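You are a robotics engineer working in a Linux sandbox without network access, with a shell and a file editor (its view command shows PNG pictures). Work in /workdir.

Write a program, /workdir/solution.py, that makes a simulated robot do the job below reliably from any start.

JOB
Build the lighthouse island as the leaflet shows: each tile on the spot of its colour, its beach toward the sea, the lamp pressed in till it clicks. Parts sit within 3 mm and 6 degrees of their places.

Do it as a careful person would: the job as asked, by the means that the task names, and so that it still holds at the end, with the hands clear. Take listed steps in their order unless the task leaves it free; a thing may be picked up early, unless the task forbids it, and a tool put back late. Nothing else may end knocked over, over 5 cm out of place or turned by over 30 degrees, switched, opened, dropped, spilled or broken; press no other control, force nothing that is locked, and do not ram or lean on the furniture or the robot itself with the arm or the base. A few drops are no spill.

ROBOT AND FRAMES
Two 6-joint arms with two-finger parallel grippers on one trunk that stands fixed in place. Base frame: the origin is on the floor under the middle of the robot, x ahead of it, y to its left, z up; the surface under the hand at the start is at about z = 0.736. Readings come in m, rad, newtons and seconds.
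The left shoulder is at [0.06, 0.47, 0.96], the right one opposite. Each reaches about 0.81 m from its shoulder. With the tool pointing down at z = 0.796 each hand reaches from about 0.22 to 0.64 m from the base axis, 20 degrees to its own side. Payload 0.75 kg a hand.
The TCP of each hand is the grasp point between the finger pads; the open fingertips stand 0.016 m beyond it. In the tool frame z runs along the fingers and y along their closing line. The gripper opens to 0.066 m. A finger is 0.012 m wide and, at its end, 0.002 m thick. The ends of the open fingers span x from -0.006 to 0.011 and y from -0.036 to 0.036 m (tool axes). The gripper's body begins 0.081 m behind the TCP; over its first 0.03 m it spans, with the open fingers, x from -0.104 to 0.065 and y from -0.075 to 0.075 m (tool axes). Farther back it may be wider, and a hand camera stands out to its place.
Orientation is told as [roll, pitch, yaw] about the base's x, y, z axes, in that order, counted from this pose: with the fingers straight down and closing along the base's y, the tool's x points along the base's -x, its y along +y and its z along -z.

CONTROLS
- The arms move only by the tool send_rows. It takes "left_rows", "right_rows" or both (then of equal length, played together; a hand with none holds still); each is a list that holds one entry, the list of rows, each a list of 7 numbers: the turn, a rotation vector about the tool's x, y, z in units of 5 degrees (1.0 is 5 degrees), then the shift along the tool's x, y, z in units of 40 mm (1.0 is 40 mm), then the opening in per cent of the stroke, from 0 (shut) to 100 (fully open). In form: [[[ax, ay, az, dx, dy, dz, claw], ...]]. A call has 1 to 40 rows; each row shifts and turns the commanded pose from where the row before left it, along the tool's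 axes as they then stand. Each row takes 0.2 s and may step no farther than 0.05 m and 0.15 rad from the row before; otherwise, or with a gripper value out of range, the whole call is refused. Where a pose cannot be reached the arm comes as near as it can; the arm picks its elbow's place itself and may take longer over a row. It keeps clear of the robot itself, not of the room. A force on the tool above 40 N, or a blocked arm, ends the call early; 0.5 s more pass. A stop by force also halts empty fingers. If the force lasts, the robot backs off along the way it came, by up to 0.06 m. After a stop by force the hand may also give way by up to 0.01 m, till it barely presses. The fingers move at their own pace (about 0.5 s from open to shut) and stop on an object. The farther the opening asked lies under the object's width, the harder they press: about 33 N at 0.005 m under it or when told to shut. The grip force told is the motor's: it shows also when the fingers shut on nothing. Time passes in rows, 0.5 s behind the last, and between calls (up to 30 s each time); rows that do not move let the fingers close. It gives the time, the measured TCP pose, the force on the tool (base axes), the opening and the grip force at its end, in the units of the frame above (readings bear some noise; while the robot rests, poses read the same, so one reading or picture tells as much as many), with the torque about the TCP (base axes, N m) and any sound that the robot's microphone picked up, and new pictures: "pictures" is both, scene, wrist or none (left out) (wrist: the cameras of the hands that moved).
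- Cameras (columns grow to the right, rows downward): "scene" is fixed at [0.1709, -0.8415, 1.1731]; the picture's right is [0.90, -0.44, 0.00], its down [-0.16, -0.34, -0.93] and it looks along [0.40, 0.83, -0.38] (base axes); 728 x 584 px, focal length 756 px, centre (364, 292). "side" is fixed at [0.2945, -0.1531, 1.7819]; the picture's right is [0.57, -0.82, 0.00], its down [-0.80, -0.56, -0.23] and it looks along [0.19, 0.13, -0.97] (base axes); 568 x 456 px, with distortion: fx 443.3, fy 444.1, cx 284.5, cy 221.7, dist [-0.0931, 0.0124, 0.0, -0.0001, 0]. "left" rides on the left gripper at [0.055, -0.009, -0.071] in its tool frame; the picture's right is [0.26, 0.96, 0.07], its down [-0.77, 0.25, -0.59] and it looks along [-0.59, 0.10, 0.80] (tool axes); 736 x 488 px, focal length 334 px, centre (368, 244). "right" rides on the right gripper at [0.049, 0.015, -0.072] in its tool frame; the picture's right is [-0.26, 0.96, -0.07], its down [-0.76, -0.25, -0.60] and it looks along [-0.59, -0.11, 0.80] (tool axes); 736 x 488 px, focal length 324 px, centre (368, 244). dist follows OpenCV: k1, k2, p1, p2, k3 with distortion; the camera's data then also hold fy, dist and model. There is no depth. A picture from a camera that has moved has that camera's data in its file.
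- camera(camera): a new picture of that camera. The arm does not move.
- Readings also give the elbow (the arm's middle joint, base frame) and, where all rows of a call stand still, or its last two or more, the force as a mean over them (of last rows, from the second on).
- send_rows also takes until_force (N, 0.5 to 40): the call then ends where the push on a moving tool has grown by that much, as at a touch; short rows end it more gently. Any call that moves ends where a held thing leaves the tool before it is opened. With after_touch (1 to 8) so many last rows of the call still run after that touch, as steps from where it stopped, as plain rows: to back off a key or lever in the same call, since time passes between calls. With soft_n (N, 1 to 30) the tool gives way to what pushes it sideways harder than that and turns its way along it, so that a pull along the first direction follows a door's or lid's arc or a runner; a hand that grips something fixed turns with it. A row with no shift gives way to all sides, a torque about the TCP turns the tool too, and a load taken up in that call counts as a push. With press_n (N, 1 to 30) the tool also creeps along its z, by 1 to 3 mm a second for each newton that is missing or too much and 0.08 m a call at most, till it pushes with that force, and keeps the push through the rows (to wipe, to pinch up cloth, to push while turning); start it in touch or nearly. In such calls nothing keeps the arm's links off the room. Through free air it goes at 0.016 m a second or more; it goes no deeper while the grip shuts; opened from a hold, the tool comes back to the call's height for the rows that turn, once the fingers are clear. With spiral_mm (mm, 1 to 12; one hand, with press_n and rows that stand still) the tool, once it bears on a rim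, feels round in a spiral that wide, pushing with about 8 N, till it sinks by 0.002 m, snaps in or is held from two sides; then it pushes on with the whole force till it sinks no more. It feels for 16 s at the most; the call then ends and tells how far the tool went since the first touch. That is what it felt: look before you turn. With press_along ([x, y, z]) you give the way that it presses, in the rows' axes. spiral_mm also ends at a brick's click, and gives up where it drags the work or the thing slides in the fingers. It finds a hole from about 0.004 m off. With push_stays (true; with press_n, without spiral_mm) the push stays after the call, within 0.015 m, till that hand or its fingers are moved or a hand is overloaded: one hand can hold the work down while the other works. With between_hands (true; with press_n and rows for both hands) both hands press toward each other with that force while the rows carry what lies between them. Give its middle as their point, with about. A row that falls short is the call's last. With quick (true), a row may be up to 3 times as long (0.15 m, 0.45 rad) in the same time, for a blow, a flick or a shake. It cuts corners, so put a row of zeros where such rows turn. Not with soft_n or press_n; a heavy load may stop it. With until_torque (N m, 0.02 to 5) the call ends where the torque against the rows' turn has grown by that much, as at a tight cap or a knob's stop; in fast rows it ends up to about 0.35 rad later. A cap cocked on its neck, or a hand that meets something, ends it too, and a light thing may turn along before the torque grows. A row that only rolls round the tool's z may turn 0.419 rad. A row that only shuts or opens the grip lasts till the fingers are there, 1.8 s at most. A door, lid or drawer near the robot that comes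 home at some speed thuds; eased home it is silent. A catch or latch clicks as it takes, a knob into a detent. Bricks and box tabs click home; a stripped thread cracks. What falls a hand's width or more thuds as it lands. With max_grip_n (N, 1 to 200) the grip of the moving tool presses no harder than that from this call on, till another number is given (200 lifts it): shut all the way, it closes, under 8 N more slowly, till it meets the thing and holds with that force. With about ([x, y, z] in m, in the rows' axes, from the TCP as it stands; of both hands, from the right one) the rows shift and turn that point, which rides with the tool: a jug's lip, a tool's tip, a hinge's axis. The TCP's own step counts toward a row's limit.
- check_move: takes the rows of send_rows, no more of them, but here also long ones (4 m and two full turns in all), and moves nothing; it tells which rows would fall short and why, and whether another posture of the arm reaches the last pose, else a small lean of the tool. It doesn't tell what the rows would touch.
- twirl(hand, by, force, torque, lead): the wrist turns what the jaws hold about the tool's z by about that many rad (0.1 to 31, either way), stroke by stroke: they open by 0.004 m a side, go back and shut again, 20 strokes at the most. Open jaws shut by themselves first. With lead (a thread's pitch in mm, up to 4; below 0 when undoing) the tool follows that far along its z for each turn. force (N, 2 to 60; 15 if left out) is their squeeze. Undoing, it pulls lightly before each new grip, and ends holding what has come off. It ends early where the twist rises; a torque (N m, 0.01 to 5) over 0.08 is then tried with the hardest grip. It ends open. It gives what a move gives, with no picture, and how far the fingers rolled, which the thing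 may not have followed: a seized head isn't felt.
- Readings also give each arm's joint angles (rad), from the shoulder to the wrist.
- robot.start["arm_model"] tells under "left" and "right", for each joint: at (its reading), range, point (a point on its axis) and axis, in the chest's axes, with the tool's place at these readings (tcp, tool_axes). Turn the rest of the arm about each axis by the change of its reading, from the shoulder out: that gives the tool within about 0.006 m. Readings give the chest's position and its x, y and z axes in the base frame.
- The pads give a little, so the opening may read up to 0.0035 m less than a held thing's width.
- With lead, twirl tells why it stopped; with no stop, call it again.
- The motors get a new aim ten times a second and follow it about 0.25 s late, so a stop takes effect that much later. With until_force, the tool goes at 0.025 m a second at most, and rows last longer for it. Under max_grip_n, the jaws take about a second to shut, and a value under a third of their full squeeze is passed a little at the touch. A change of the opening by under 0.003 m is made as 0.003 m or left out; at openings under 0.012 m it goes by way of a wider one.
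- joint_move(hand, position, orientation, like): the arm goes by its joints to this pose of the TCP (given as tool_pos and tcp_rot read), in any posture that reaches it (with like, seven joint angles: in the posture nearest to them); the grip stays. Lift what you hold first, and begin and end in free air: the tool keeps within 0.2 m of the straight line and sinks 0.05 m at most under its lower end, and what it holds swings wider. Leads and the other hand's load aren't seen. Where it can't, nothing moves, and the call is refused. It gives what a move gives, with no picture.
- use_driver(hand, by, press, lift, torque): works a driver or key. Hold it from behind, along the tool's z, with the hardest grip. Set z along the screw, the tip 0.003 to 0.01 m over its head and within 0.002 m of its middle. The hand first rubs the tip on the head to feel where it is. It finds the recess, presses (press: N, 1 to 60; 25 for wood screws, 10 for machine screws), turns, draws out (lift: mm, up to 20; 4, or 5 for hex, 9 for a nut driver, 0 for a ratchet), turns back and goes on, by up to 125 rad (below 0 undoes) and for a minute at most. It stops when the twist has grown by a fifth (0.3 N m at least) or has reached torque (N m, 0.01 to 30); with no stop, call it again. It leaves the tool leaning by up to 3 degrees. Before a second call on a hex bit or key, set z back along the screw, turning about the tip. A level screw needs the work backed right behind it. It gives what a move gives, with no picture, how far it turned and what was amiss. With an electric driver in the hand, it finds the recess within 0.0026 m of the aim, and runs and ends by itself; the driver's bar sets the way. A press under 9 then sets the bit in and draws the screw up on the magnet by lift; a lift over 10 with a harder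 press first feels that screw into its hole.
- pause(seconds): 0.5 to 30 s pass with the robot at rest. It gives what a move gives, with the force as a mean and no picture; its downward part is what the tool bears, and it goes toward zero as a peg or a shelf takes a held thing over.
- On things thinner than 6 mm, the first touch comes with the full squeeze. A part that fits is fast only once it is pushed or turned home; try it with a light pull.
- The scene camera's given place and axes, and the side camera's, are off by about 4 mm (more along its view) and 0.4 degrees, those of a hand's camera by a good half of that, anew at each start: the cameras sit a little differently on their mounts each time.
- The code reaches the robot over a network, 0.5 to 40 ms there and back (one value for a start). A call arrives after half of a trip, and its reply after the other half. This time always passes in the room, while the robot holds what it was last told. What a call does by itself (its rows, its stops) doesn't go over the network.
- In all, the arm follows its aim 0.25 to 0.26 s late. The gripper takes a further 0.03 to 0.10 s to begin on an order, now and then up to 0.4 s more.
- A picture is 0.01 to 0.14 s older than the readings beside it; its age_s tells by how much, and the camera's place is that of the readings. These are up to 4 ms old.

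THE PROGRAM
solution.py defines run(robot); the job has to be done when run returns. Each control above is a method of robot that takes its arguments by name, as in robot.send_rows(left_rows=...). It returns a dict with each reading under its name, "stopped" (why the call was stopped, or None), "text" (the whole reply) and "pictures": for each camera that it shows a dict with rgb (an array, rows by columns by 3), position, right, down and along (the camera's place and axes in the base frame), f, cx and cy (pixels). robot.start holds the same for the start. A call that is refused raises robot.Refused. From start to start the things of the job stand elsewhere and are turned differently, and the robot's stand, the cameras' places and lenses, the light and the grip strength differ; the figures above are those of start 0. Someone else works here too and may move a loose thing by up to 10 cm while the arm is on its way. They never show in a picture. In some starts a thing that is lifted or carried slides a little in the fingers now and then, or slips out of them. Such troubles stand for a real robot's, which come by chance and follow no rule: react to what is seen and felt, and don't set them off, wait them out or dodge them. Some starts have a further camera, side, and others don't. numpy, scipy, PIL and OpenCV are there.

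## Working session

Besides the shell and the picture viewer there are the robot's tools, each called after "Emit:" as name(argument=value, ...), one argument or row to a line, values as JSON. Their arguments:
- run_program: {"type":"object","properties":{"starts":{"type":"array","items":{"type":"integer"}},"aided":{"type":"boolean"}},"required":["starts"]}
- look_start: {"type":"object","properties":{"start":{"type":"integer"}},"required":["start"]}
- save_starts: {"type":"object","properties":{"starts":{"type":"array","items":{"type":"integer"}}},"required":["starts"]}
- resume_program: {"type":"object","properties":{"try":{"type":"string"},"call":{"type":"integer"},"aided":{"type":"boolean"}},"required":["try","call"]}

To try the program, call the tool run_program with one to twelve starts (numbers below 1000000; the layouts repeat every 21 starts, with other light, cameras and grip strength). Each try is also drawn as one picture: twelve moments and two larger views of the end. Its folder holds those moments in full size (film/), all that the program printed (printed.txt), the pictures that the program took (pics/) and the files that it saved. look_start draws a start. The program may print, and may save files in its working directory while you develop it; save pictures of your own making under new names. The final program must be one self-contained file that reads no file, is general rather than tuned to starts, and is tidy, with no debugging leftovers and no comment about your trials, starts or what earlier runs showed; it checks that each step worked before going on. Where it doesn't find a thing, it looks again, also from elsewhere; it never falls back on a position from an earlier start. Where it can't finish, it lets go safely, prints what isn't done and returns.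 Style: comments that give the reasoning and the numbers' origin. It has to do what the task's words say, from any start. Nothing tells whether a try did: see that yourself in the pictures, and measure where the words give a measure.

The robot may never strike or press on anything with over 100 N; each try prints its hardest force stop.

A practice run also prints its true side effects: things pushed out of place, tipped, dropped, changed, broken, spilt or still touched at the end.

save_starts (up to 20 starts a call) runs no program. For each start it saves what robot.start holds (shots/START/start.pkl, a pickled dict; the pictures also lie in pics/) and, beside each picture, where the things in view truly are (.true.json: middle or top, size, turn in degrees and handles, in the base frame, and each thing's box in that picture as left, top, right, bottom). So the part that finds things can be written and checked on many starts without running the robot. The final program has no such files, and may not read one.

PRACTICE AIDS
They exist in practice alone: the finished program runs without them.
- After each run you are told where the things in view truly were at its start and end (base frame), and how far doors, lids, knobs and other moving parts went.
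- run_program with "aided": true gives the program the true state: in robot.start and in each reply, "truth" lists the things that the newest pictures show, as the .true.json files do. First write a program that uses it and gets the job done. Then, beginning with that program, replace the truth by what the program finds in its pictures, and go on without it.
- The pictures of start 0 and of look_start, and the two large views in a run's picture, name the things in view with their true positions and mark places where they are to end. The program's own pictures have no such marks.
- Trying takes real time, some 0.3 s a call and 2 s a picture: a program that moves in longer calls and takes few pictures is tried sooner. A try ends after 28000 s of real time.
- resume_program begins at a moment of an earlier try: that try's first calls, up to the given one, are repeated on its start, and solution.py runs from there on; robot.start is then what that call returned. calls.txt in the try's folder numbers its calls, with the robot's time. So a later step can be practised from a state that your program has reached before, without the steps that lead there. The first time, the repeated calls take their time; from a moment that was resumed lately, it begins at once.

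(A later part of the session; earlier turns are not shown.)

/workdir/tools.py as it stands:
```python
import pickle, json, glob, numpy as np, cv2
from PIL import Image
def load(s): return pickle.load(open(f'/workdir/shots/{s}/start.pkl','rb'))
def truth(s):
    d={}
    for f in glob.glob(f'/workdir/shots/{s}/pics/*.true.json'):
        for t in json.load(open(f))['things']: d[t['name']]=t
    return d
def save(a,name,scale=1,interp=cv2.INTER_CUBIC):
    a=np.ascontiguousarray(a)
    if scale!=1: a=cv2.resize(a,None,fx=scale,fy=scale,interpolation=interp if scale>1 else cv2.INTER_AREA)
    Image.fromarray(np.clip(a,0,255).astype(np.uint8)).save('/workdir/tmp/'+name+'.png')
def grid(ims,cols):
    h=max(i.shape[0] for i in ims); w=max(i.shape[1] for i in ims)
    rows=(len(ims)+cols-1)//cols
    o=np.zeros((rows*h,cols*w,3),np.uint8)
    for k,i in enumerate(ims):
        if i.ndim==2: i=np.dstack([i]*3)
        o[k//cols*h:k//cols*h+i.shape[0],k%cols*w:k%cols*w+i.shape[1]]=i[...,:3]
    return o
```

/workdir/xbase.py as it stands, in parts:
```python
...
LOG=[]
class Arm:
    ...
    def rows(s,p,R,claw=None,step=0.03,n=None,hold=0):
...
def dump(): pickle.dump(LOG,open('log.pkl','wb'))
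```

View /workdir/tmp/a.png

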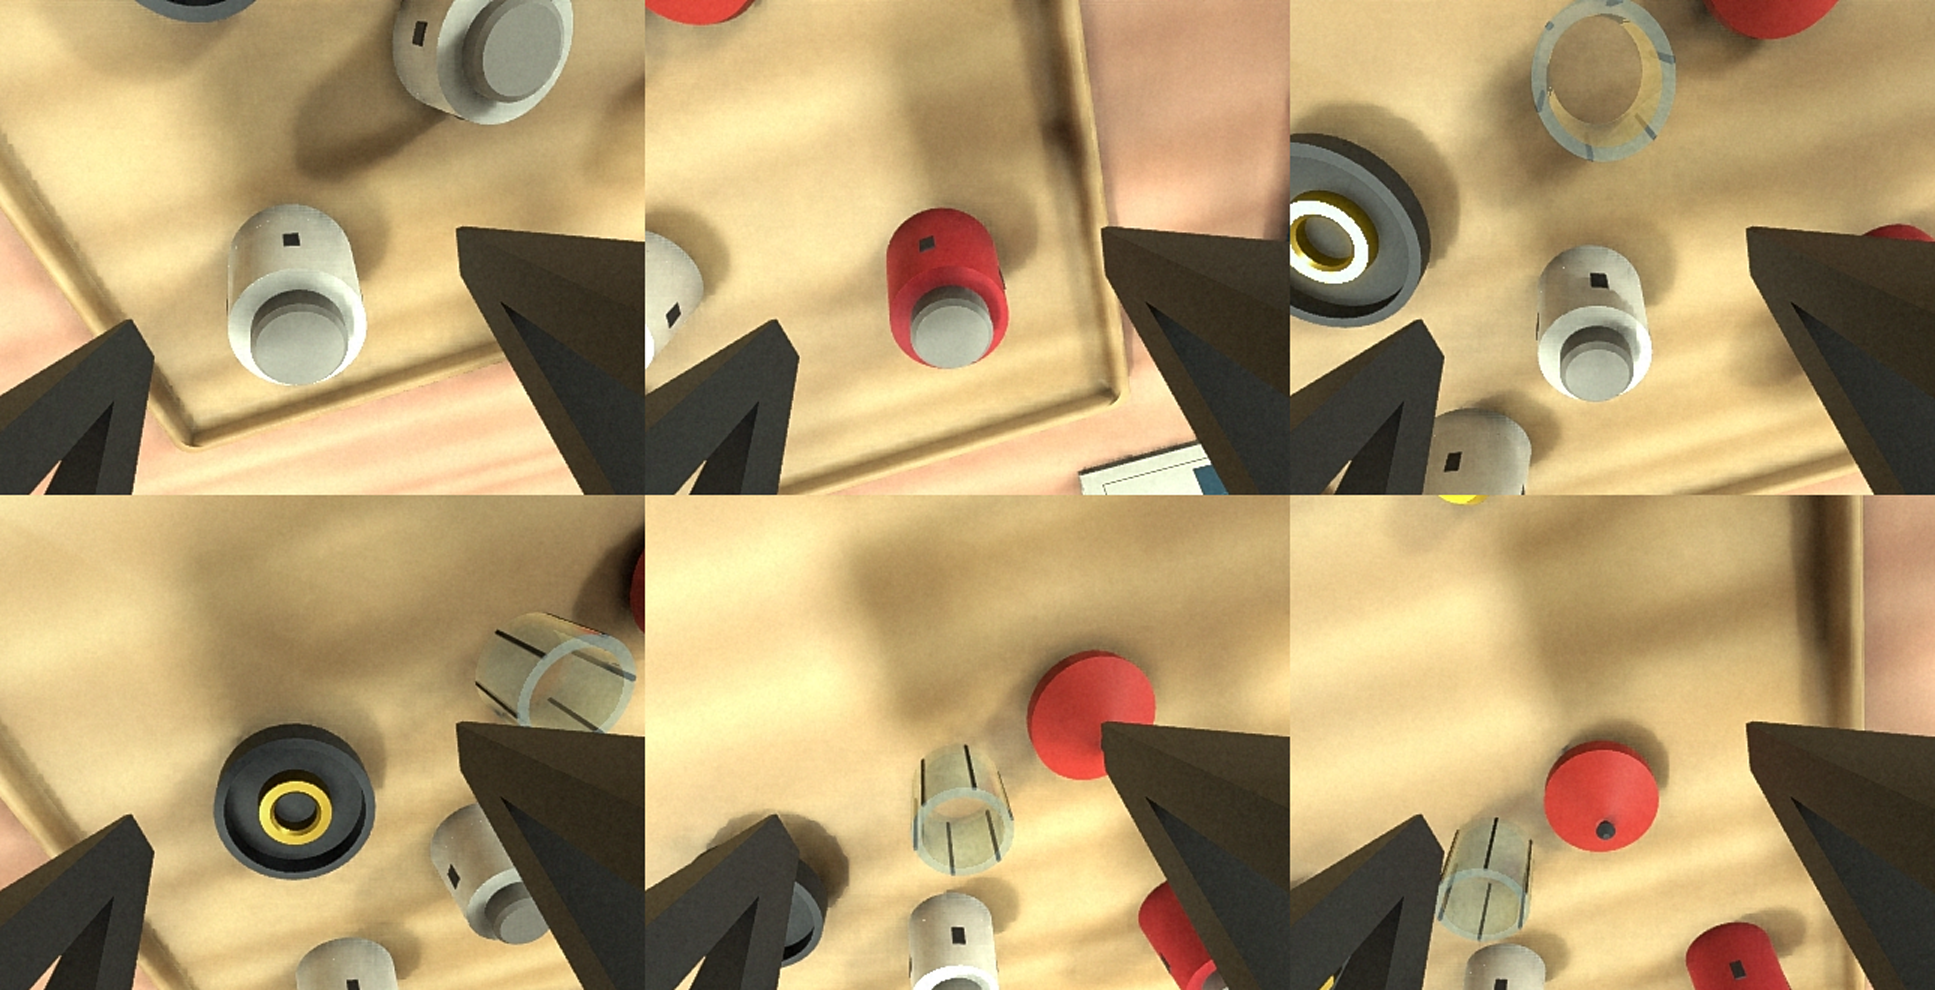

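```bash
cd /workdir && python3 -c "
from tools import *
np.set_printoptions(precision=2,suppress=True,linewidth=200)
Ln=['rock tile','harbour tile','field tile','forest tile','crag tile','heath tile','garden tile','model cottage','harbour beacon']
Rn=['wide tower storey','red tower storey','slim tower storey','tower gallery','lantern glass','tower roof']
ims=[]
for i in range(20):
    t=truth(i); s=load(i)
    d=lambda n,sg: np.hypot(t[n]['centre'][0]-0.06,t[n]['centre'][1]-sg*0.47)
    print(i,'board L/R %.2f %.2f'%(d('sea board',1),d('sea board',-1)),np.array([d(n,1) for n in Ln]),np.array([d(n,-1) for n in Rn]),s['chest position'],s['arm_model']['left']['point'][1])
    c=s['pictures']['side']
    xs,ys=np.meshgrid(np.arange(1.0,0.0,-0.004),np.arange(0.75,-0.75,-0.004),indexing='ij')
    P=np.dstack([xs,ys,np.full_like(xs,t['sea board']['foot_top_z'][0])])-c['position']
    x=P@c['right']/(P@c['along']);y=P@c['down']/(P@c['along']);r2=x*x+y*y;k=1+c['dist'][0]*r2+c['dist'][1]*r2*r2 if 'dist' in c else 1
    o=cv2.remap(c['rgb'],(x*k*c['f']+c['cx']).astype('f4'),(y*k*c.get('fy',c['f'])+c['cy']).astype('f4'),cv2.INTER_LINEAR)
    for sg in (1,-1): cv2.circle(o,(int((0.75-sg*.47)/.004),int(.94/.004)),int(.58/.004),(255,0,255),1)
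    cv2.putText(o,str(i),(5,20),0,0.7,(255,0,0),2)
    ims.append(o)
save(grid(ims,5),'a',1)
"
```

```text
0 board L/R 0.69 0.64 [0.53 0.58 0.64 0.38 0.41 0.49 0.46 0.5  0.54] [0.54 0.55 0.5  0.45 0.45 0.45] [0.0001, -0.0001, 0.96] [0.06, 0.47, 0.0]
1 board L/R 0.73 0.68 [0.65 0.6  0.45 0.56 0.46 0.46 0.38 0.49 0.58] [0.57 0.48 0.6  0.49 0.5  0.58] [0.0003, -0.0001, 0.9601] [0.06, 0.47, 0.0]
2 board L/R 0.69 0.65 [0.48 0.52 0.65 0.59 0.41 0.45 0.65 0.52 0.6 ] [0.54 0.53 0.49 0.45 0.44 0.52] [0.0001, 0.0001, 0.9598] [0.06, 0.47, 0.0]
3 board L/R 0.68 0.68 [0.53 0.62 0.5  0.47 0.59 0.41 0.38 0.53 0.57] [0.69 0.57 0.65 0.53 0.52 0.63] [-0.0001, 0.0002, 0.9599] [0.06, 0.47, 0.0]
4 board L/R 0.59 0.66 [0.59 0.45 0.55 0.51 0.37 0.35 0.43 0.46 0.54] [0.64 0.56 0.64 0.51 0.51 0.6 ] [0.0, 0.0002, 0.9599] [0.06, 0.47, 0.0]
5 board L/R 0.70 0.67 [0.63 0.45 0.38 0.43 0.55 0.58 0.49 0.51 0.52] [0.62 0.61 0.58 0.53 0.5  0.52] [-0.0001, -0.0, 0.9599] [0.06, 0.47, 0.0]
6 board L/R 0.68 0.68 [0.43 0.44 0.52 0.63 0.59 0.49 0.56 0.52 0.58] [0.56 0.56 0.55 0.49 0.48 0.47] [-0.0, 0.0, 0.96] [0.06, 0.47, 0.0]
7 board L/R 0.68 0.61 [0.36 0.6  0.56 0.43 0.55 0.47 0.43 0.5  0.54] [0.53 0.61 0.56 0.48 0.5  0.52] [-0.0001, 0.0001, 0.9599] [0.06, 0.47, 0.0]
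8 board L/R 0.68 0.63 [0.6  0.56 0.43 0.48 0.64 0.48 0.39 0.49 0.6 ] [0.44 0.43 0.47 0.37 0.42 0.53] [0.0002, -0.0, 0.96] [0.06, 0.47, 0.0]
9 board L/R 0.64 0.66 [0.51 0.45 0.43 0.47 0.37 0.35 0.54 0.47 0.53] [0.51 0.52 0.53 0.45 0.45 0.57] [-0.0001, 0.0001, 0.9601] [0.06, 0.47, 0.0]
10 board L/R 0.67 0.69 [0.64 0.41 0.5  0.56 0.52 0.46 0.65 0.53 0.59] [0.65 0.66 0.56 0.55 0.56 0.66] [0.0001, -0.0003, 0.9599] [0.06, 0.47, 0.0]
11 board L/R 0.70 0.63 [0.5  0.6  0.51 0.43 0.46 0.67 0.61 0.52 0.58] [0.56 0.6  0.51 0.5  0.5  0.57] [-0.0001, -0.0001, 0.9599] [0.06, 0.47, 0.0]
12 board L/R 0.72 0.64 [0.41 0.5  0.41 0.55 0.59 0.44 0.33 0.49 0.5 ] [0.55 0.53 0.57 0.48 0.51 0.61] [-0.0002, -0.0001, 0.96] [0.06, 0.47, 0.0]
13 board L/R 0.69 0.67 [0.58 0.63 0.55 0.42 0.49 0.43 0.44 0.5  0.58] [0.64 0.59 0.6  0.54 0.54 0.63] [-0.0002, -0.0001, 0.9602] [0.06, 0.47, 0.0]
14 board L/R 0.72 0.54 [0.42 0.53 0.47 0.58 0.65 0.57 0.44 0.51 0.58] [0.48 0.5  0.39 0.4  0.39 0.48] [0.0001, 0.0001, 0.96] [0.06, 0.47, 0.0]
15 board L/R 0.65 0.62 [0.48 0.47 0.58 0.53 0.47 0.66 0.65 0.54 0.65] [0.54 0.47 0.49 0.39 0.41 0.5 ] [-0.0, 0.0, 0.9602] [0.06, 0.47, 0.0]
16 board L/R 0.75 0.63 [0.46 0.47 0.63 0.42 0.57 0.54 0.38 0.51 0.58] [0.59 0.51 0.61 0.54 0.5  0.59] [0.0, 0.0001, 0.9599] [0.06, 0.47, 0.0]
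17 board L/R 0.67 0.63 [0.36 0.48 0.57 0.63 0.44 0.52 0.42 0.52 0.5 ] [0.55 0.51 0.51 0.39 0.46 0.48] [-0.0002, 0.0001, 0.96] [0.06, 0.47, 0.0]
18 board L/R 0.67 0.62 [0.4  0.5  0.58 0.63 0.4  0.57 0.47 0.5  0.58] [0.55 0.57 0.53 0.48 0.47 0.49] [-0.0001, -0.0001, 0.9602] [0.06, 0.47, 0.0]
19 board L/R 0.64 0.64 [0.44 0.55 0.51 0.57 0.47 0.36 0.39 0.47 0.52] [0.52 0.56 0.49 0.44 0.46 0.55] [0.0001, -0.0001, 0.9601] [0.06, 0.47, 0.0]
```

View /workdir/tmp/a.png

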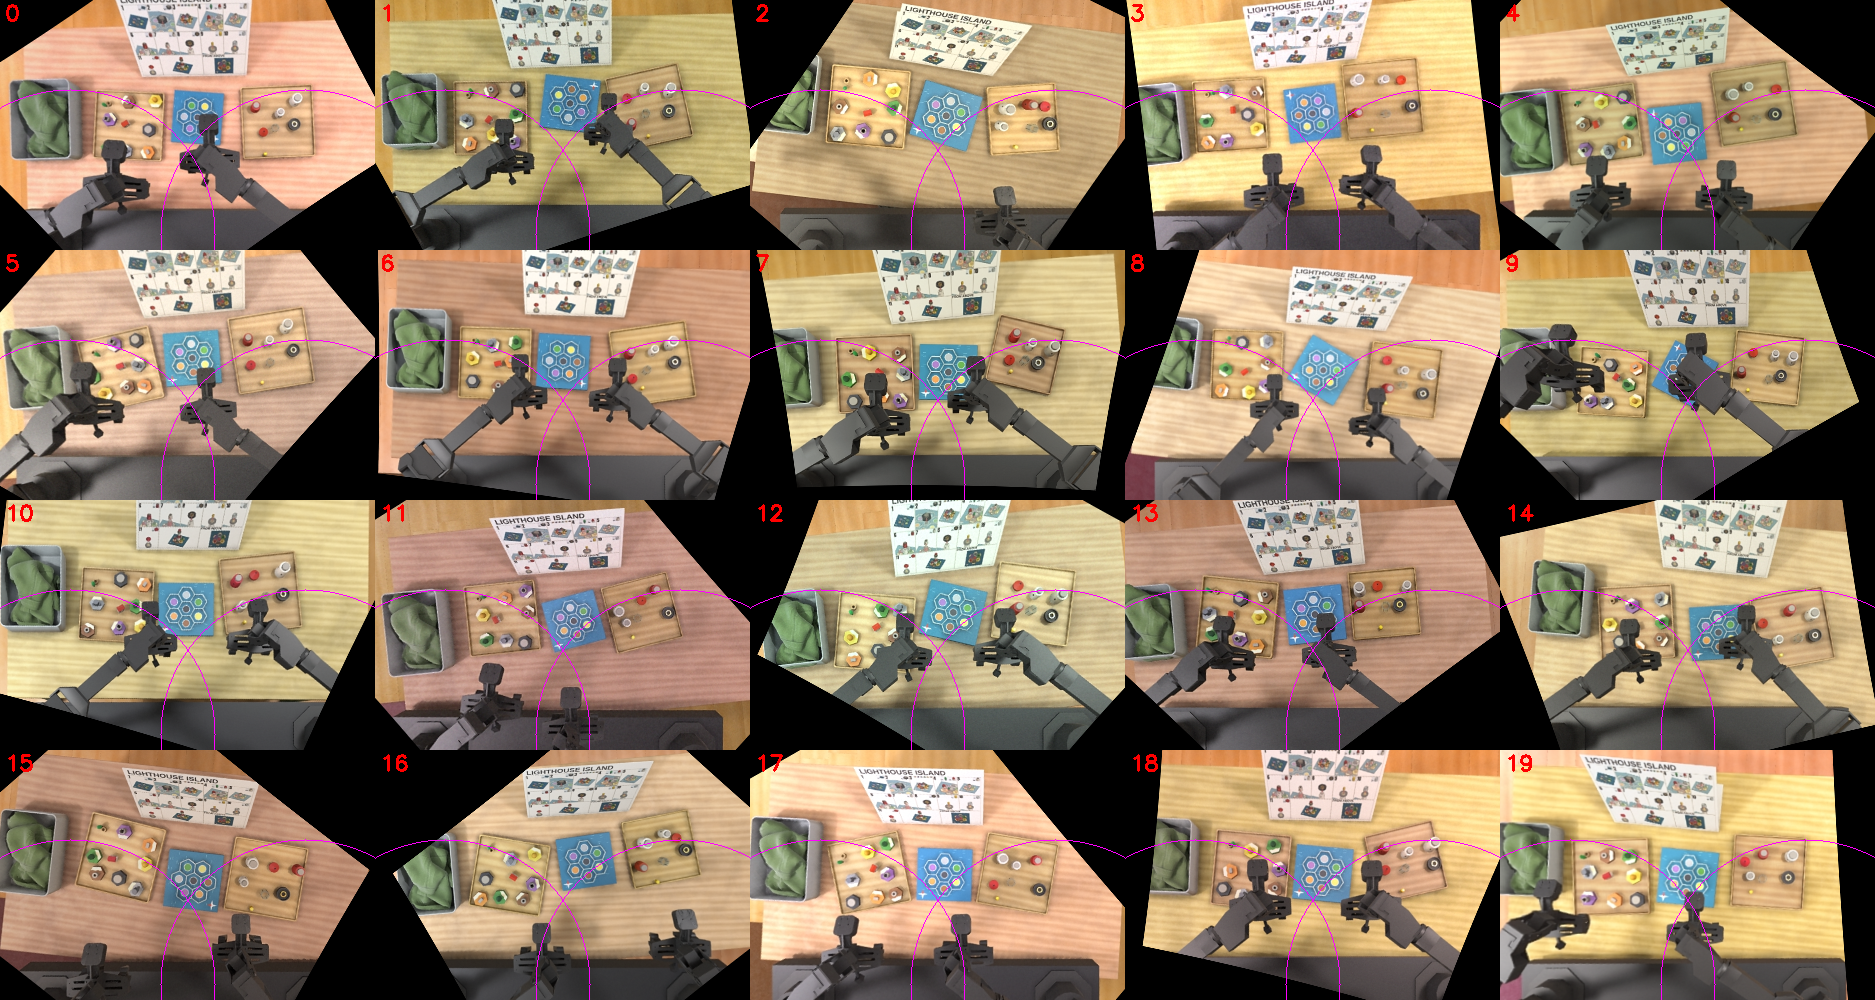

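```bash
cd /workdir && cat > kin.py <<'EOF'
import numpy as np
from scipy.spatial.transform import Rotation as Rot
DOWN=np.diag([-1.,1.,-1.])
def rpy2R(r): return Rot.from_euler('xyz',r).as_matrix()@DOWN
def rx(a): c,s=np.cos(a),np.sin(a); return np.array([[1,0,0],[0,c,-s],[0,s,c]])
def ry(a): c,s=np.cos(a),np.sin(a); return np.array([[c,0,s],[0,1,0],[-s,0,c]])
def rz(a): c,s=np.cos(a),np.sin(a); return np.array([[c,-s,0],[s,c,0],[0,0,1]])
SH={'left':np.array([0.06,0.47,0.96]),'right':np.array([0.06,-0.47,0.96])}
UP=np.array([0.05955,0,0.3]);FORE=0.3;HAND=0.1997
TOOL=np.array([[0,0,1.],[0,1,0],[-1,0,0]])
def q_of(h,a):
    s=-1 if h=='left' else 1
    return np.array([s*a[0],a[1],a[3],s*a[4],a[5],s*a[6]])
def fk(h,q,jac=False):
    R=rz(q[0]);p=SH[h];ax=[np.array([0,0,1.]),R[:,1]];pt=[p,p]
    R=R@ry(q[1]);p=p+R@UP;ax.append(R[:,1]);pt.append(p)
    R=R@ry(q[2]-np.pi/2);p=p+R[:,0]*FORE;ax.append(R[:,0]);pt.append(p)
    R=R@rx(q[3]);ax.append(R[:,1]);pt.append(p)
    R=R@ry(q[4]);ax.append(R[:,0]);pt.append(p)
    R=R@rx(q[5]);p=p+R[:,0]*HAND
    if jac: return p,R@TOOL,np.array([[*np.cross(a,p-c),*a] for a,c in zip(ax,pt)]).T
    return p,R@TOOL
def ik(h,p,R):
    w=p-R[:,2]*HAND-SH[h];q0=np.arctan2(w[1],w[0]);r=np.hypot(w[0],w[1]);d=np.linalg.norm(w)
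    U=np.linalg.norm(UP);b=np.arctan2(UP[0],UP[2])
    e=np.arccos(np.clip((d*d-U*U-FORE**2)/(2*U*FORE),-1,1))
    q1=np.arctan2(r,w[2])-np.arctan2(FORE*np.sin(e),U+FORE*np.cos(e))-b;q2=e+b
    M=(rz(q0)@ry(q1+q2-np.pi/2)).T@R@TOOL.T
    return np.array([q0,q1,q2,np.arctan2(M[1,0],-M[2,0]),np.arccos(np.clip(M[0,0],-1,1)),np.arctan2(M[0,1],M[0,2])])
EOF
python3 -c "
from tools import *; from kin import *
np.set_printoptions(precision=2,suppress=True,linewidth=200)
L=pickle.load(open('runs/002_start0/log.pkl','rb'))
for l in L:
    h=l['h'];r=l['r'];q=q_of(h,r[h+'_joint angles']);p,R,J=fk(h,q,True)
    pm=np.array(r[h+'_tool_pos']);Rm=rpy2R(r[h+'_tcp_rot'])
    tau=J.T@np.r_[r[h+'_wrist_force'],r[h+'_moment']]
    print(h,(p-pm)*1e3,Rot.from_matrix(R@Rm.T).as_rotvec()*1e3,'|',(ik(h,l['p'],l['R'])-q)*1e3 if h=='right' else (ik(h,pm,Rm)-q)*1e3,tau)
"
```

```text
left [-0.28 -0.08  0.47] [-1.27  1.24  0.04] | [-0.15  0.45  0.95  1.72 -0.92  0.04] [-0.04  0.58  1.48 -0.05  0.7  -0.01]
left [-0.28 -0.08  0.47] [-1.27  1.24  0.04] | [-0.15  0.45  0.95  1.72 -0.92  0.04] [ 0.04  0.83  1.39 -0.04  0.5  -0.01]
right [-0.08 -0.45  0.27] [-0.74  0.21  1.14] | [ -2.24 -16.24   7.69  -3.    -5.85  -4.24] [ 0.31  0.07 -1.96  0.13 -1.17 -0.01]
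left [-0.1  -0.02 -0.14] [0.1  1.88 0.03] | [-0.35 -6.32 12.07  1.55 -6.97  0.23] [ 0.14  0.08  0.68  0.06  1.16 -0.02]
left [-0.02  0.05  0.52] [-0.88  0.85  0.  ] | [-0.45 -5.98 13.79  1.29 -7.63  0.02] [-0.27 -0.9   0.05 -0.06  0.92 -0.04]
left [-0.02  0.05  0.52] [-0.88  0.85  0.  ] | [-0.45 -5.98 13.79  1.29 -7.63  0.02] [-0.25 -0.46  0.22 -0.07  0.82 -0.03]
left [-0.28  0.1   0.18] [-1.62  1.13  0.05] | [-0.4   5.28 -9.83  1.92  5.04 -0.14] [-0.04  1.95  3.09  0.04  3.21 -0.01]
left [0.8  0.31 0.59] [-2.31 -1.02  0.23] | [-1.62  2.09 -2.13  0.71  2.45 -1.44] [ 0.12 -1.58 -3.1   0.02 -2.92 -0.05]
left [0.75 0.02 0.37] [-2.03 -2.43 -0.66] | [-0.81  1.56 -1.78 -0.55  3.34 -1.42] [ 0.31 -2.04 -4.06  0.09 -3.78  0.02]
left [ 0.53  0.45 -0.43] [ 0.45  0.99 -0.33] | [-1.32 -2.08  2.66  0.39 -1.59 -1.68] [-0.23 -0.88 -2.3  -0.15 -2.3   0.02]
left [ 0.2   0.57 -0.45] [ 0.53  2.49 -0.4 ] | [-1.38 -3.1   4.68  1.5  -3.66 -1.57] [-0.7  -0.21  0.48 -0.24  1.05 -0.03]
left [0.15 0.18 0.24] [-0.41  1.82  0.17] | [-0.85  0.57  0.76  3.08 -0.2  -2.84] [-1.43  0.13 -2.65  0.46 -2.18 -0.  ]
left [-0.15 -0.39  0.14] [-0.32  1.8  -2.61] | [ 0.19 -1.22  2.53  1.48 -2.36 -2.79] [-0.36  0.1  -2.12 -0.07 -1.87  0.01]
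left [-0.08 -0.02  0.48] [ 0.23  1.   -1.01] | [-0.07  0.67  0.98  0.61 -2.55 -1.47] [-0.09  0.07 -2.8   0.04 -1.71  0.05]
left [0.18 0.31 0.11] [0.77 1.63 0.1 ] | [-0.82 -0.86  1.94 -0.08 -2.88 -0.65] [-0.05  0.65  3.1   0.07  1.66  0.03]
left [-0.58 -0.2  -0.13] [ 1.55  1.24 -0.83] | [ 1.26 -0.28  0.01 -0.64 -1.64  0.75] [ 0.31  0.98  3.05  0.12  1.7  -0.01]
left [ 0.01  0.22 -0.09] [ 0.94  2.81 -1.01] | [-1.09 -1.82  1.63  0.29 -2.78 -2.3 ] [ 0.08 -0.23 -2.4   0.08 -1.25  0.01]
left [-0.05  0.31  0.05] [ 0.18  0.84 -1.54] | [-1.18  0.36 -0.2   0.61 -0.95 -3.17] [ 0.23  0.55  2.42  0.09  1.07 -0.02]
left [-0.62 -0.21  0.05] [-0.8   1.38 -2.41] | [ 0.44  0.93 -1.17  1.59 -0.88 -3.05] [-0.1   0.79  2.55  0.02  1.11  0.01]
left [0.28 0.2  0.03] [-1.07  0.01 -1.87] | [-1.52  0.46 -0.53  0.92  0.89 -4.04] [-0.02  1.08  2.4  -0.06  0.95 -0.03]
left [-0.5   0.68 -0.51] [ 1.89  2.82 -0.96] | [-0.86 -0.95 -0.82 -0.47 -1.62 -1.5 ] [-0.13  0.73  2.53 -0.04  1.16  0.02]
left [-0.48 -0.16 -0.16] [ 0.41  2.6  -0.22] | [ 0.6  -0.57  0.23  0.14 -2.29  0.32] [-0.1   0.84  2.83  0.04  1.37  0.06]
left [-0.16 -0.04  0.26] [ 0.53  0.71 -0.93] | [ 0.75  0.02  0.86 -0.2  -1.74 -0.13] [-0.08 -0.32 -1.93 -0.08 -1.15  0.03]
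right [ 0.17 -0.39 -0.13] [ 0.34 -0.03 -0.3 ] | [ -1.2    8.71 -12.34 -19.     2.22   3.8 ] [ 0.26  0.61  2.65  0.02  1.79 -0.02]
right [0.3  0.01 0.23] [0.81 0.35 0.28] | [  3.34   7.97  -7.3  -19.     2.92  10.34] [-0.11  1.29  3.32 -0.08  2.13 -0.04]
right [-0.1   0.1   0.04] [0.03 1.31 0.74] | [ -2.11 -34.68   9.63 -19.    -6.35   5.89] [ 0.06 -0.07 -2.63 -0.03 -1.79 -0.06]
right [0.08 0.28 0.07] [-0.61  0.21  2.73] | [ -4.54 -35.57  13.77 -21.    -6.61   8.46] [-0.29  0.05 -2.45 -0.16 -1.53 -0.03]
right [ 0.14 -0.17  0.33] [-0.48 -0.86  0.6 ] | [  3.91 -23.11  -3.36 -21.     0.06  15.91] [ 0.25  1.51  1.23  0.09  0.17 -0.  ]
right [-0.1   0.21  0.35] [-0.22  1.23  0.62] | [  2.76 -19.74  -3.33 -21.     0.67  13.76] [-0.04  1.29  1.23  0.01  0.23  0.04]
right [-0.29 -0.36 -0.26] [-0.97  2.24  1.13] | [  4.39 -21.68  10.71 -19.    -8.44  18.39] [-0.22  0.53 -1.56 -0.07 -1.04  0.  ]
```

```bash
cd /workdir && cat xbase.py kin.py > solution.py; cat >> solution.py <<'EOF'
def run(robot):
    h='right'
    A=Arm(robot,h)
    def show(tag,r):
        q=q_of(h,r[h+'_joint angles']);p,R,J=fk(h,q,True)
        tau=J.T@np.r_[r.get(h+'_mean force',r[h+'_wrist_force']),r[h+'_moment']]
        qc=ik(h,A.p,A.R)
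        LOG.append(dict(tag=tag,q=q,qc=qc,tau=tau,t=r['time'],r=r))
    def go(q,tag,**kw):
        p,R=fk(h,q)
        r=robot.send_rows(right_rows=[A.rows(p,R,**kw)]); show(tag,r)
    P=[0.33,-0.05,0.84]
    r=robot.joint_move(hand=h,position=P,orientation=[0,0,0.8]); A.p=np.array(P);A.R=rpy2R([0,0,0.8]); show('jm',r); print(r['text'])
    for i in range(3): show('pause',robot.pause(seconds=1))
    q0=ik(h,A.p,A.R)
    go(q0,'still')
    for j in range(6):
        for d in list(range(4,41,4))+list(range(36,-41,-4))+list(range(-36,1,4)):
            q=q0.copy();q[j]+=d*1e-3; go(q,'j%d'%j)
    for dz in (0.1,0,0.02,0,-0.02,0):
        q=ik(h,np.array(P)+[0,0,dz],A.R); go(q,'z')
        for i in range(3): show('pause',robot.pause(seconds=0.5))
        show('pause',robot.pause(seconds=5))
    dump()
EOF
python3 -c "import matplotlib; print(matplotlib.__version__)"; pip list 2>/dev/null | head -40; which gcc g++ cc
```

```text
Traceback (most recent call last):
  File "<string>", line 1, in <module>
    import matplotlib; print(matplotlib.__version__)
    ^^^^^^^^^^^^^^^^^
ModuleNotFoundError: No module named 'matplotlib'
which: no gcc in (/usr/local/sbin:/usr/local/bin:/usr/sbin:/usr/bin:/sbin:/bin)
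which: no g++ in (/usr/local/sbin:/usr/local/bin:/usr/sbin:/usr/bin:/sbin:/bin)
which: no cc in (/usr/local/sbin:/usr/local/bin:/usr/sbin:/usr/bin:/sbin:/bin)
```

Emit:
run_program(
  starts=[0],
  aided=true,
)

```text
start 0: the program ran to its end; ended at 234 s after 275 calls; force stops 0; side effects: none; picture: runs/003_start0/film.png
truly, at the start (base frame, m): sea board middle [0.535, -0.037, 0.745], turned -4.0 degrees; rock tile middle [0.485, 0.155, 0.752], turned 120.0 degrees; harbour tile middle [0.596, 0.237, 0.753], turned 148.0 degrees; field tile middle [0.598, 0.128, 0.759], turned -92.0 degrees; forest tile middle [0.413, 0.317, 0.765], turned -103.0 degrees; crag tile middle [0.401, 0.247, 0.76], turned 112.0 degrees; heath tile middle [0.527, 0.31, 0.759], turned 37.0 degrees; garden tile middle [0.396, 0.159, 0.753], turned -153.0 degrees; model cottage middle [0.509, 0.245, 0.756], turned -59.0 degrees; harbour beacon middle [0.582, 0.327, 0.76], turned 15.0 degrees; wide tower storey middle [0.602, -0.423, 0.767], turned -14.0 degrees; red tower storey middle [0.573, -0.266, 0.766], turned -87.0 degrees; slim tower storey middle [0.55, -0.361, 0.764], turned 68.0 degrees; tower gallery middle [0.506, -0.418, 0.752], turned -99.0 degrees; lantern glass middle [0.491, -0.342, 0.756], turned 32.0 degrees; tower roof middle [0.476, -0.298, 0.758], turned -43.0 degrees
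truly, at the end (base frame, m): sea board middle [0.535, -0.037, 0.745], turned -4.0 degrees; rock tile middle [0.485, 0.155, 0.752], turned 120.0 degrees; harbour tile middle [0.596, 0.237, 0.753], turned 148.0 degrees; field tile middle [0.598, 0.128, 0.759], turned -92.0 degrees; forest tile middle [0.413, 0.317, 0.765], turned -103.0 degrees; crag tile middle [0.401, 0.247, 0.76], turned 112.0 degrees; heath tile middle [0.527, 0.31, 0.759], turned 37.0 degrees; garden tile middle [0.396, 0.159, 0.753], turned -153.0 degrees; model cottage middle [0.509, 0.245, 0.756], turned -59.0 degrees; harbour beacon middle [0.582, 0.327, 0.76], turned 15.0 degrees; wide tower storey middle [0.602, -0.423, 0.767], turned -14.0 degrees; red tower storey middle [0.573, -0.266, 0.766], turned -87.0 degrees; slim tower storey middle [0.55, -0.361, 0.764], turned 68.0 degrees; tower gallery middle [0.506, -0.418, 0.752], turned -99.0 degrees; lantern glass middle [0.491, -0.342, 0.756], turned 32.0 degrees; tower roof middle [0.476, -0.298, 0.758], turned -43.0 degrees
time: 1.3
left_tool_pos: [0.2661, 0.1162, 1.0718]
left_tcp_rot: [0.012, 0.005, 0.0]
left_wrist_force: [-2.2, 3.6, -2.9]
left_moment: [-0.15, -0.05, 0.01]
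left_grip_width: 0.0659
left_grasp_force: 0.1
left_joint angles: [1.044, 0.183, 0.0, 1.295, 0.0, 1.676, 1.044]
left_elbow: [0.1169, 0.3722, 1.244]
right_tool_pos: [0.3306, -0.052, 0.8379]
right_tcp_rot: [-0.004, 0.008, 0.792]
right_wrist_force: [1.6, 1.3, 3.4]
right_moment: [-0.09, 0.06, -0.02]
right_grip_width: 0.0659
right_grasp_force: 0.0
right_joint angles: [0.997, 0.644, 0.0, 1.361, -0.002, 1.145, 0.202]
right_elbow: [0.1841, -0.2791, 1.1639]
chest position: [0.0001, -0.0001, 0.96]
chest axes: [[1.0, 0.0, 0.0], [0.0, 1.0, 0.0], [0.0, 0.0, 1.0]]
```

```bash
cd /workdir; python3 -c "
from tools import *; from kin import *
np.set_printoptions(precision=1,suppress=True,linewidth=250)
L=pickle.load(open('runs/003_start0/log.pkl','rb'))
q0=L[0]['qc']
for l in L:
    if l['tag'][0]!='j' or l['tag']=='jm': print(l['tag'],l['t'],np.round((l['qc']-l['q'])*1e3).astype(int),l['tau'],l['r']['right_tool_pos'])
for j in range(6):
    S=[l for l in L if l['tag']=='j%d'%j]
    if j==0: print('cmd',' '.join('%4d'%round((l['qc']-q0)[j]*1e3) for l in S))
    print('q',j,' '.join('%4d'%round((l['q']-q0)[j]*1e3) for l in S))
    print('tau',' '.join('%4.1f'%l['tau'][j] for l in S))
"
```

```text
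jm 1.3 [ 2 -5  2  2 -6 -3] [-0.3 -1.8 -1.5 -0.1 -0.3  0. ] [0.3306, -0.052, 0.8379]
pause 2.8 [ 2 -5  0  2 -4 -3] [-0.2 -1.4 -1.1 -0.1 -0.2  0. ] [0.3307, -0.0519, 0.8375]
pause 4.3 [ 2 -5  0  2 -4 -3] [-0.2 -1.3 -1.1 -0.1 -0.1 -0. ] [0.3307, -0.0519, 0.8375]
pause 5.8 [ 2 -5  0  2 -4 -3] [-0.1 -1.4 -1.1 -0.1 -0.1  0. ] [0.3307, -0.0519, 0.8375]
still 6.5 [ 2 -5  0  2 -4 -3] [-0.  -1.5 -1.2  0.  -0.2  0. ] [0.3307, -0.0519, 0.8375]
z 179.1 [ -1 -45 -19   0   9   7] [-0.3  1.9  1.1 -0.2 -0.2 -0. ] [0.3279, -0.0533, 0.9127]
pause 180.1 [ -1 -45 -15   0   7   7] [ 0.2  1.9  1.1  0.  -0.1 -0.1] [0.3279, -0.0531, 0.9133]
pause 181.1 [ -1 -45 -15   0   7   7] [ 0.1  1.9  1.1 -0.  -0.1 -0.1] [0.3279, -0.0531, 0.9133]
pause 182.1 [ -1 -45 -15   0   7   7] [ 0.1  1.8  1.1 -0.  -0.1 -0. ] [0.3279, -0.0531, 0.9133]
pause 187.6 [ -1 -45 -15   0   7   7] [ 0.1  1.8  1.1 -0.1 -0.1 -0. ] [0.3279, -0.053, 0.9133]
z 188.9 [ 1 -5  3  2 -6  7] [ 0.1 -1.4 -1.1 -0.  -0.2 -0. ] [0.3299, -0.0507, 0.8384]
pause 189.9 [ 1 -5  2  2 -4  7] [ 0.2 -1.3 -1.1  0.  -0.2 -0. ] [0.33, -0.0505, 0.8375]
pause 190.9 [ 1 -5  2  2 -4  7] [ 0.1 -1.4 -1.1 -0.1 -0.2 -0.1] [0.33, -0.0505, 0.8375]
pause 191.9 [ 1 -5  2  2 -4  7] [ 0.  -1.4 -1.2 -0.1 -0.2 -0.1] [0.33, -0.0505, 0.8375]
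pause 197.4 [ 1 -5  2  0 -4  7] [ 0.2 -1.4 -1.1 -0.1 -0.1 -0.1] [0.33, -0.0505, 0.8375]
z 198.1 [ -1 -35 -14   0   7   7] [ 0.3  1.4  1.5  0.   0.4 -0. ] [0.3266, -0.0557, 0.8393]
pause 199.1 [ -1 -35 -12   0   7   7] [ 0.1  1.6  1.6 -0.1  0.4 -0.1] [0.3265, -0.0557, 0.8395]
pause 200.1 [ -1 -35 -12   0   7   7] [ 0.1  1.6  1.6 -0.1  0.4 -0.1] [0.3265, -0.0557, 0.8395]
pause 201.2 [ -1 -35 -12   0   7   7] [-0.   1.6  1.6 -0.1  0.4 -0. ] [0.3265, -0.0557, 0.8395]
pause 206.7 [ -1 -35 -12   0   7   7] [ 0.1  1.6  1.6 -0.1  0.4 -0. ] [0.3265, -0.0557, 0.8395]
z 207.4 [ 1 -5  0  0 -2  7] [ 0.5 -1.1 -1.   0.1 -0.2 -0. ] [0.3295, -0.0513, 0.837]
pause 208.4 [ 1 -5 -2  0 -1  7] [ 0.2 -1.4 -1.3  0.  -0.3 -0. ] [0.3294, -0.0515, 0.8365]
pause 209.4 [ 1 -5 -2  0 -1  7] [ 0.2 -1.3 -1.2  0.  -0.2 -0. ] [0.3295, -0.0515, 0.8364]
pause 210.4 [ 1 -5 -2  0 -1  7] [ 0.1 -1.4 -1.2 -0.1 -0.2 -0. ] [0.3294, -0.0515, 0.8364]
pause 215.9 [ 1 -5 -2  0 -1  7] [ 0.2 -1.3 -1.2 -0.  -0.2 -0. ] [0.3294, -0.0515, 0.8364]
z 216.6 [ 1 -3 -2  2 -2  7] [ 0.2 -1.  -0.6  0.   0.  -0. ] [0.3296, -0.0514, 0.818]
pause 217.6 [ 1 -3 -2  2 -1  7] [ 0.2 -1.5 -1.2 -0.  -0.2  0. ] [0.3297, -0.0512, 0.8175]
pause 218.6 [ 1 -3 -2  2 -1  7] [ 0.1 -1.5 -1.1 -0.  -0.1 -0. ] [0.3297, -0.0512, 0.8175]
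pause 219.6 [ 1 -3 -2  2 -1  7] [ 0.1 -1.4 -1.1 -0.  -0.1 -0. ] [0.3297, -0.0512, 0.8175]
pause 225.1 [ 1 -3 -2  2 -1  7] [ 0.2 -1.4 -1.1 -0.  -0.1 -0.1] [0.3297, -0.0512, 0.8175]
z 225.8 [  1 -36 -18   0  10   7] [ 0.6  2.1  1.8  0.1  0.4 -0. ] [0.3257, -0.0574, 0.8175]
pause 226.8 [  1 -36 -18   0   8   7] [ 0.2  1.7  1.4 -0.1  0.2 -0. ] [0.3256, -0.0576, 0.8175]
pause 227.8 [  1 -36 -18   0   8   7] [ 0.2  1.8  1.5 -0.   0.3 -0.1] [0.3256, -0.0576, 0.8175]
pause 228.8 [  1 -36 -18   0   8   7] [ 0.1  1.6  1.3 -0.   0.2 -0. ] [0.3256, -0.0576, 0.8175]
pause 234.3 [  1 -36 -18   0   8   7] [ 0.   1.7  1.3 -0.   0.2 -0. ] [0.3256, -0.0576, 0.8176]
cmd    4    8   12   16   20   24   28   32   36   40   36   32   28   24   20   16   12    8    4    0   -4   -8  -12  -16  -20  -24  -28  -32  -36  -40  -36  -32  -28  -24  -20  -16  -12   -8   -4    0
q 0    1    6   12   15   19   22   26   29   34   38   38   36   32   27   24   20   17   12    8    3   -1   -6   -9  -13  -16  -20  -25  -29  -34  -39  -39  -37  -32  -29  -25  -20  -15  -11   -8   -2
tau -0.6  0.0  0.1 -0.2 -0.2 -0.0  0.1 -0.3  0.1 -0.3 -0.1  0.0  0.1  0.4  0.2  0.3  0.1 -0.1  0.1  0.1  0.1  0.3 -0.0  0.4  0.3  0.0  0.1 -0.5  0.1  0.6 -0.1 -0.0  0.0  0.0 -0.3  0.2 -0.2 -0.1 -0.2  0.2
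q 1   10   14   17   22   24   31   35   35   42   47   47   47   47   47   47   47   47   47   47   47   47   42   40   33   29   28   22   19   12   10   10   10   10   10   10   10   10   10   10   10
tau -0.6 -0.7 -0.2 -0.6 -1.2 -0.1 -0.9 -1.0  0.0  0.2  1.0 -0.2  1.5  0.7  0.5  0.6  0.8  1.0  0.5  1.2  1.6  1.5  2.2  1.3  0.8  2.2  1.3  1.7  1.1  1.6  1.0  0.4  1.6  1.1  0.7  0.1  0.6  0.0  0.7 -0.0
q 2    5    5   14   21   21   26   30   37   37   38   38   38   38   32   25   25   25   21   16   11    2    0   -2  -12  -17  -19  -24  -31  -33  -37  -37  -37  -31  -30  -23  -21  -14   -7   -3   -3
tau  0.8 -1.5 -0.4 -0.5 -1.0 -1.2 -1.1 -0.2 -1.3 -0.9  1.8  2.3  1.3  2.8  2.8  1.6  2.1  2.0  2.5  2.7  2.4  1.0  2.7  2.8  2.8  1.5  2.5  2.9 -0.1  2.7 -0.7 -1.1 -1.5 -1.1 -1.4 -0.8 -1.0 -0.9 -1.4 -0.9
q 3    2    2    9    9   17   17   28   28   28   35   37   37   30   24   19   19   19   12    3    3   -2   -7   -7  -12  -12  -17  -26  -26  -31  -37  -37  -37  -28  -28  -19  -19  -19   -9   -9   -9
tau  0.0 -0.0  0.0 -0.1  0.2 -0.1 -0.0  0.0 -0.2 -0.1 -0.1  0.1  0.0 -0.2 -0.1  0.2  0.2 -0.1 -0.1  0.1  0.1 -0.1  0.1  0.0  0.2 -0.0 -0.1  0.0 -0.1  0.1  0.0 -0.1  0.1 -0.1 -0.1 -0.2 -0.2  0.1 -0.1 -0.1
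q 4    4    8    9   13   18   22   23   27   29   32   32   34   36   30   30   27   22   16   13    8    2    1   -3   -5   -6   -6  -24  -24  -31  -32  -32  -31  -31  -31  -20  -20  -20  -10  -10    1
tau  0.0  0.7  0.7  0.7  0.7  0.6 -0.3 -0.1 -0.4 -0.3  0.1  1.0  1.1 -0.0  1.2  1.3  0.7  1.1  1.0  1.1  0.2  1.2  1.0  1.4  1.6  1.9 -0.3  1.1 -0.0  1.4  0.4  0.6  0.0 -0.6  0.3 -0.6 -0.4  0.0 -0.6  0.6
q 5   -2    2    2    9   12   17   21   26   31   35   35   35   28   28   23   23   16   10   10    3   -4   -4   -9  -14  -16  -21  -24  -28  -35  -35  -35  -35  -30  -30  -26  -23  -19  -16  -11   -7
tau  0.0 -0.0 -0.1 -0.0 -0.0 -0.1 -0.1 -0.0 -0.0  0.0 -0.0  0.0 -0.0 -0.0  0.0 -0.0 -0.0  0.0  0.0  0.0 -0.0 -0.1 -0.0  0.0 -0.0  0.0 -0.0  0.0 -0.0 -0.0  0.0 -0.0 -0.0 -0.0 -0.0 -0.0 -0.0 -0.0 -0.1 -0.1
```

```bash
cd /workdir && python3 -c "
from tools import *; from kin import *
L=pickle.load(open('runs/003_start0/log.pkl','rb'))
q0=L[0]['qc']
for j in (1,2,4):
    S=[l for l in L if l['tag']=='j%d'%j]
    print('cmd',' '.join('%3d'%round((l['qc']-q0)[j]*1e3) for l in S))
    for k in (1,2,4): print('q',k,' '.join('%3d'%round((l['q']-q0)[k]*1e3) for l in S))
    E=np.array([rz(-q0[0])@(np.array(l['r']['right_tool_pos'])-fk('right',l['qc'])[0]) for l in S])*1e3
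    print('er ',' '.join('%3d'%round(e) for e in E[:,0]));print('ez ',' '.join('%3d'%round(e) for e in E[:,2]))
    print('dt ',' '.join('%3.1f'%e for e in np.diff([l['t'] for l in S])))
print(set(k for l in L for k in l['r']))
"
```

```text
cmd   4   8  12  16  20  24  28  32  36  40  36  32  28  24  20  16  12   8   4   0  -4  -8 -12 -16 -20 -24 -28 -32 -36 -40 -36 -32 -28 -24 -20 -16 -12  -8  -4   0
q 1  10  14  17  22  24  31  35  35  42  47  47  47  47  47  47  47  47  47  47  47  47  42  40  33  29  28  22  19  12  10  10  10  10  10  10  10  10  10  10  10
q 2   2   2   2   2   2   2   2   7   7   7   7   7   7   5   5   5   5   5   5   5   5   4   4   4   4   2   2   2   2   2   2   5   5   4   4   5   4   4   4   4
q 4   1   1   1   2  -1  -1  -1  -3  -1  -1   2   1   1   6   6   6   4   4   1   1   4   4   6   6   4   6   6   6   6   6   6  -1   1   2   2   2   2   2   2   2
er   -1  -2  -1  -2  -1  -2  -1  -2  -3  -3  -4  -4  -5  -6  -6  -7  -7  -7  -8  -8  -9  -8  -9  -8  -8  -8  -8  -8  -7  -7  -7  -6  -6  -6  -5  -5  -4  -4  -3  -3
ez   -4  -3  -4  -3  -3  -4  -4  -3  -5  -5  -7  -9 -11 -12 -14 -16 -18 -20 -22 -24 -26 -25 -27 -25 -25 -26 -25 -26 -25 -25 -23 -22 -20 -18 -16 -14 -12 -10  -8  -6
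dt  0.7 0.8 0.7 0.7 0.7 0.7 0.8 0.7 0.7 0.7 0.7 0.7 0.7 0.7 0.7 0.7 0.8 0.7 0.7 0.7 0.7 0.7 0.7 0.7 0.7 0.8 0.7 0.7 0.7 0.7 0.8 0.7 0.7 0.7 0.8 0.7 0.7 0.7 0.7
cmd   4   8  12  16  20  24  28  32  36  40  36  32  28  24  20  16  12   8   4   0  -4  -8 -12 -16 -20 -24 -28 -32 -36 -40 -36 -32 -28 -24 -20 -16 -12  -8  -4   0
q 1  10  10  10  10  10  10  10  10  10  10  10  10  10  10  10  10  10  10  10  10  10  10  10  12  12  12  12  14  14  14  14  14  12  12  12  12  12  12  12  12
q 2   5   5  14  21  21  26  30  37  37  38  38  38  38  32  25  25  25  21  16  11   2   0  -2 -12 -17 -19 -24 -31 -33 -37 -37 -37 -31 -30 -23 -21 -14  -7  -3  -3
q 4   2   2  -1  -3  -3  -3  -3  -5  -5  -1   4   4   1   2   6   2   2   2   2   2   2   2   2   6   8   6   4   9   4   4   4   2   2   2   2   2   1   1   1   1
er   -2  -1  -1  -2  -1  -2  -1  -2   0  -1  -3  -4  -5  -4  -4  -4  -5  -6  -5  -5  -4  -4  -5  -4  -4  -4  -4  -3  -3  -3  -2  -1  -1   0  -1   0  -1  -2  -2  -1
ez   -5  -4  -5  -6  -5  -6  -5  -6  -5  -5  -6  -7  -8  -7  -6  -7  -8  -8  -8  -8  -7  -7  -8  -6  -6  -7  -7  -6  -7  -7  -6  -5  -5  -5  -6  -5  -6  -6  -6  -5
dt  0.7 0.7 0.7 0.8 0.7 0.7 0.7 0.7 0.7 0.7 0.7 0.8 0.7 0.7 0.7 0.7 0.8 0.7 0.7 0.7 0.8 0.7 0.7 0.7 0.7 0.7 0.7 0.7 0.7 0.7 0.8 0.7 0.7 0.7 0.7 0.7 0.7 0.7 0.7
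cmd   4   8  12  16  20  24  28  32  36  40  36  32  28  24  20  16  12   8   4   0  -4  -8 -12 -16 -20 -24 -28 -32 -36 -40 -36 -32 -28 -24 -20 -16 -12  -8  -4   0
q 1  12  12  12  12  12  12  12  12  12  12  12  12  12  12  12  12  12  12  12  12  12  12  12  12  12  12  14  14  14  14  14  14  14  14  14  14  14  14  14  14
q 2   4   4   4   4   4   4   4   4   4   4   4   4   4   4   4   4   4   4   4   4   4   4   4   4   4   2   0   0   0   0   0   0   0   0   0   0   0   0   0   0
q 4   4   8   9  13  18  22  23  27  29  32  32  34  36  30  30  27  22  16  13   8   2   1  -3  -5  -6  -6 -24 -24 -31 -32 -32 -31 -31 -31 -20 -20 -20 -10 -10   1
er   -3  -3  -2  -2  -2  -2  -2  -1  -1  -1  -2  -3  -4  -4  -4  -4  -4  -4  -4  -4  -4  -4  -4  -5  -5  -5  -2  -3  -2  -3  -2  -2  -1   0  -1   0   0  -1   0  -2
ez   -7  -7  -7  -7  -7  -7  -7  -7  -7  -7  -7  -7  -7  -7  -7  -7  -7  -7  -7  -7  -7  -7  -7  -7  -7  -7  -6  -6  -6  -6  -6  -6  -6  -6  -6  -6  -6  -6  -6  -6
dt  0.7 0.7 0.7 0.8 0.7 0.7 0.7 0.7 0.7 0.7 0.7 0.7 0.8 0.7 0.7 0.8 0.7 0.7 0.7 0.7 0.7 0.8 0.7 0.7 0.7 0.8 0.7 0.7 0.7 0.7 0.8 0.7 0.7 0.7 0.7 0.7 0.7 0.7 0.7
{'pictures', 'left_tcp_rot', 'text', 'right_elbow', 'left_grasp_force', 'left_joint angles', 'left_wrist_force', 'right_grasp_force', 'right_tool_pos', 'chest axes', 'left_elbow', 'right_tcp_rot', 'truth', 'left_moment', 'stopped', "right joints allow a turn about the tool's z of", 'time', 'left_grip_width', 'right_joint angles', 'left_mean force', 'right_moment', 'right_mean force', 'chest position', 'right_grip_width', 'left_tool_pos', 'right_wrist_force'}
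```

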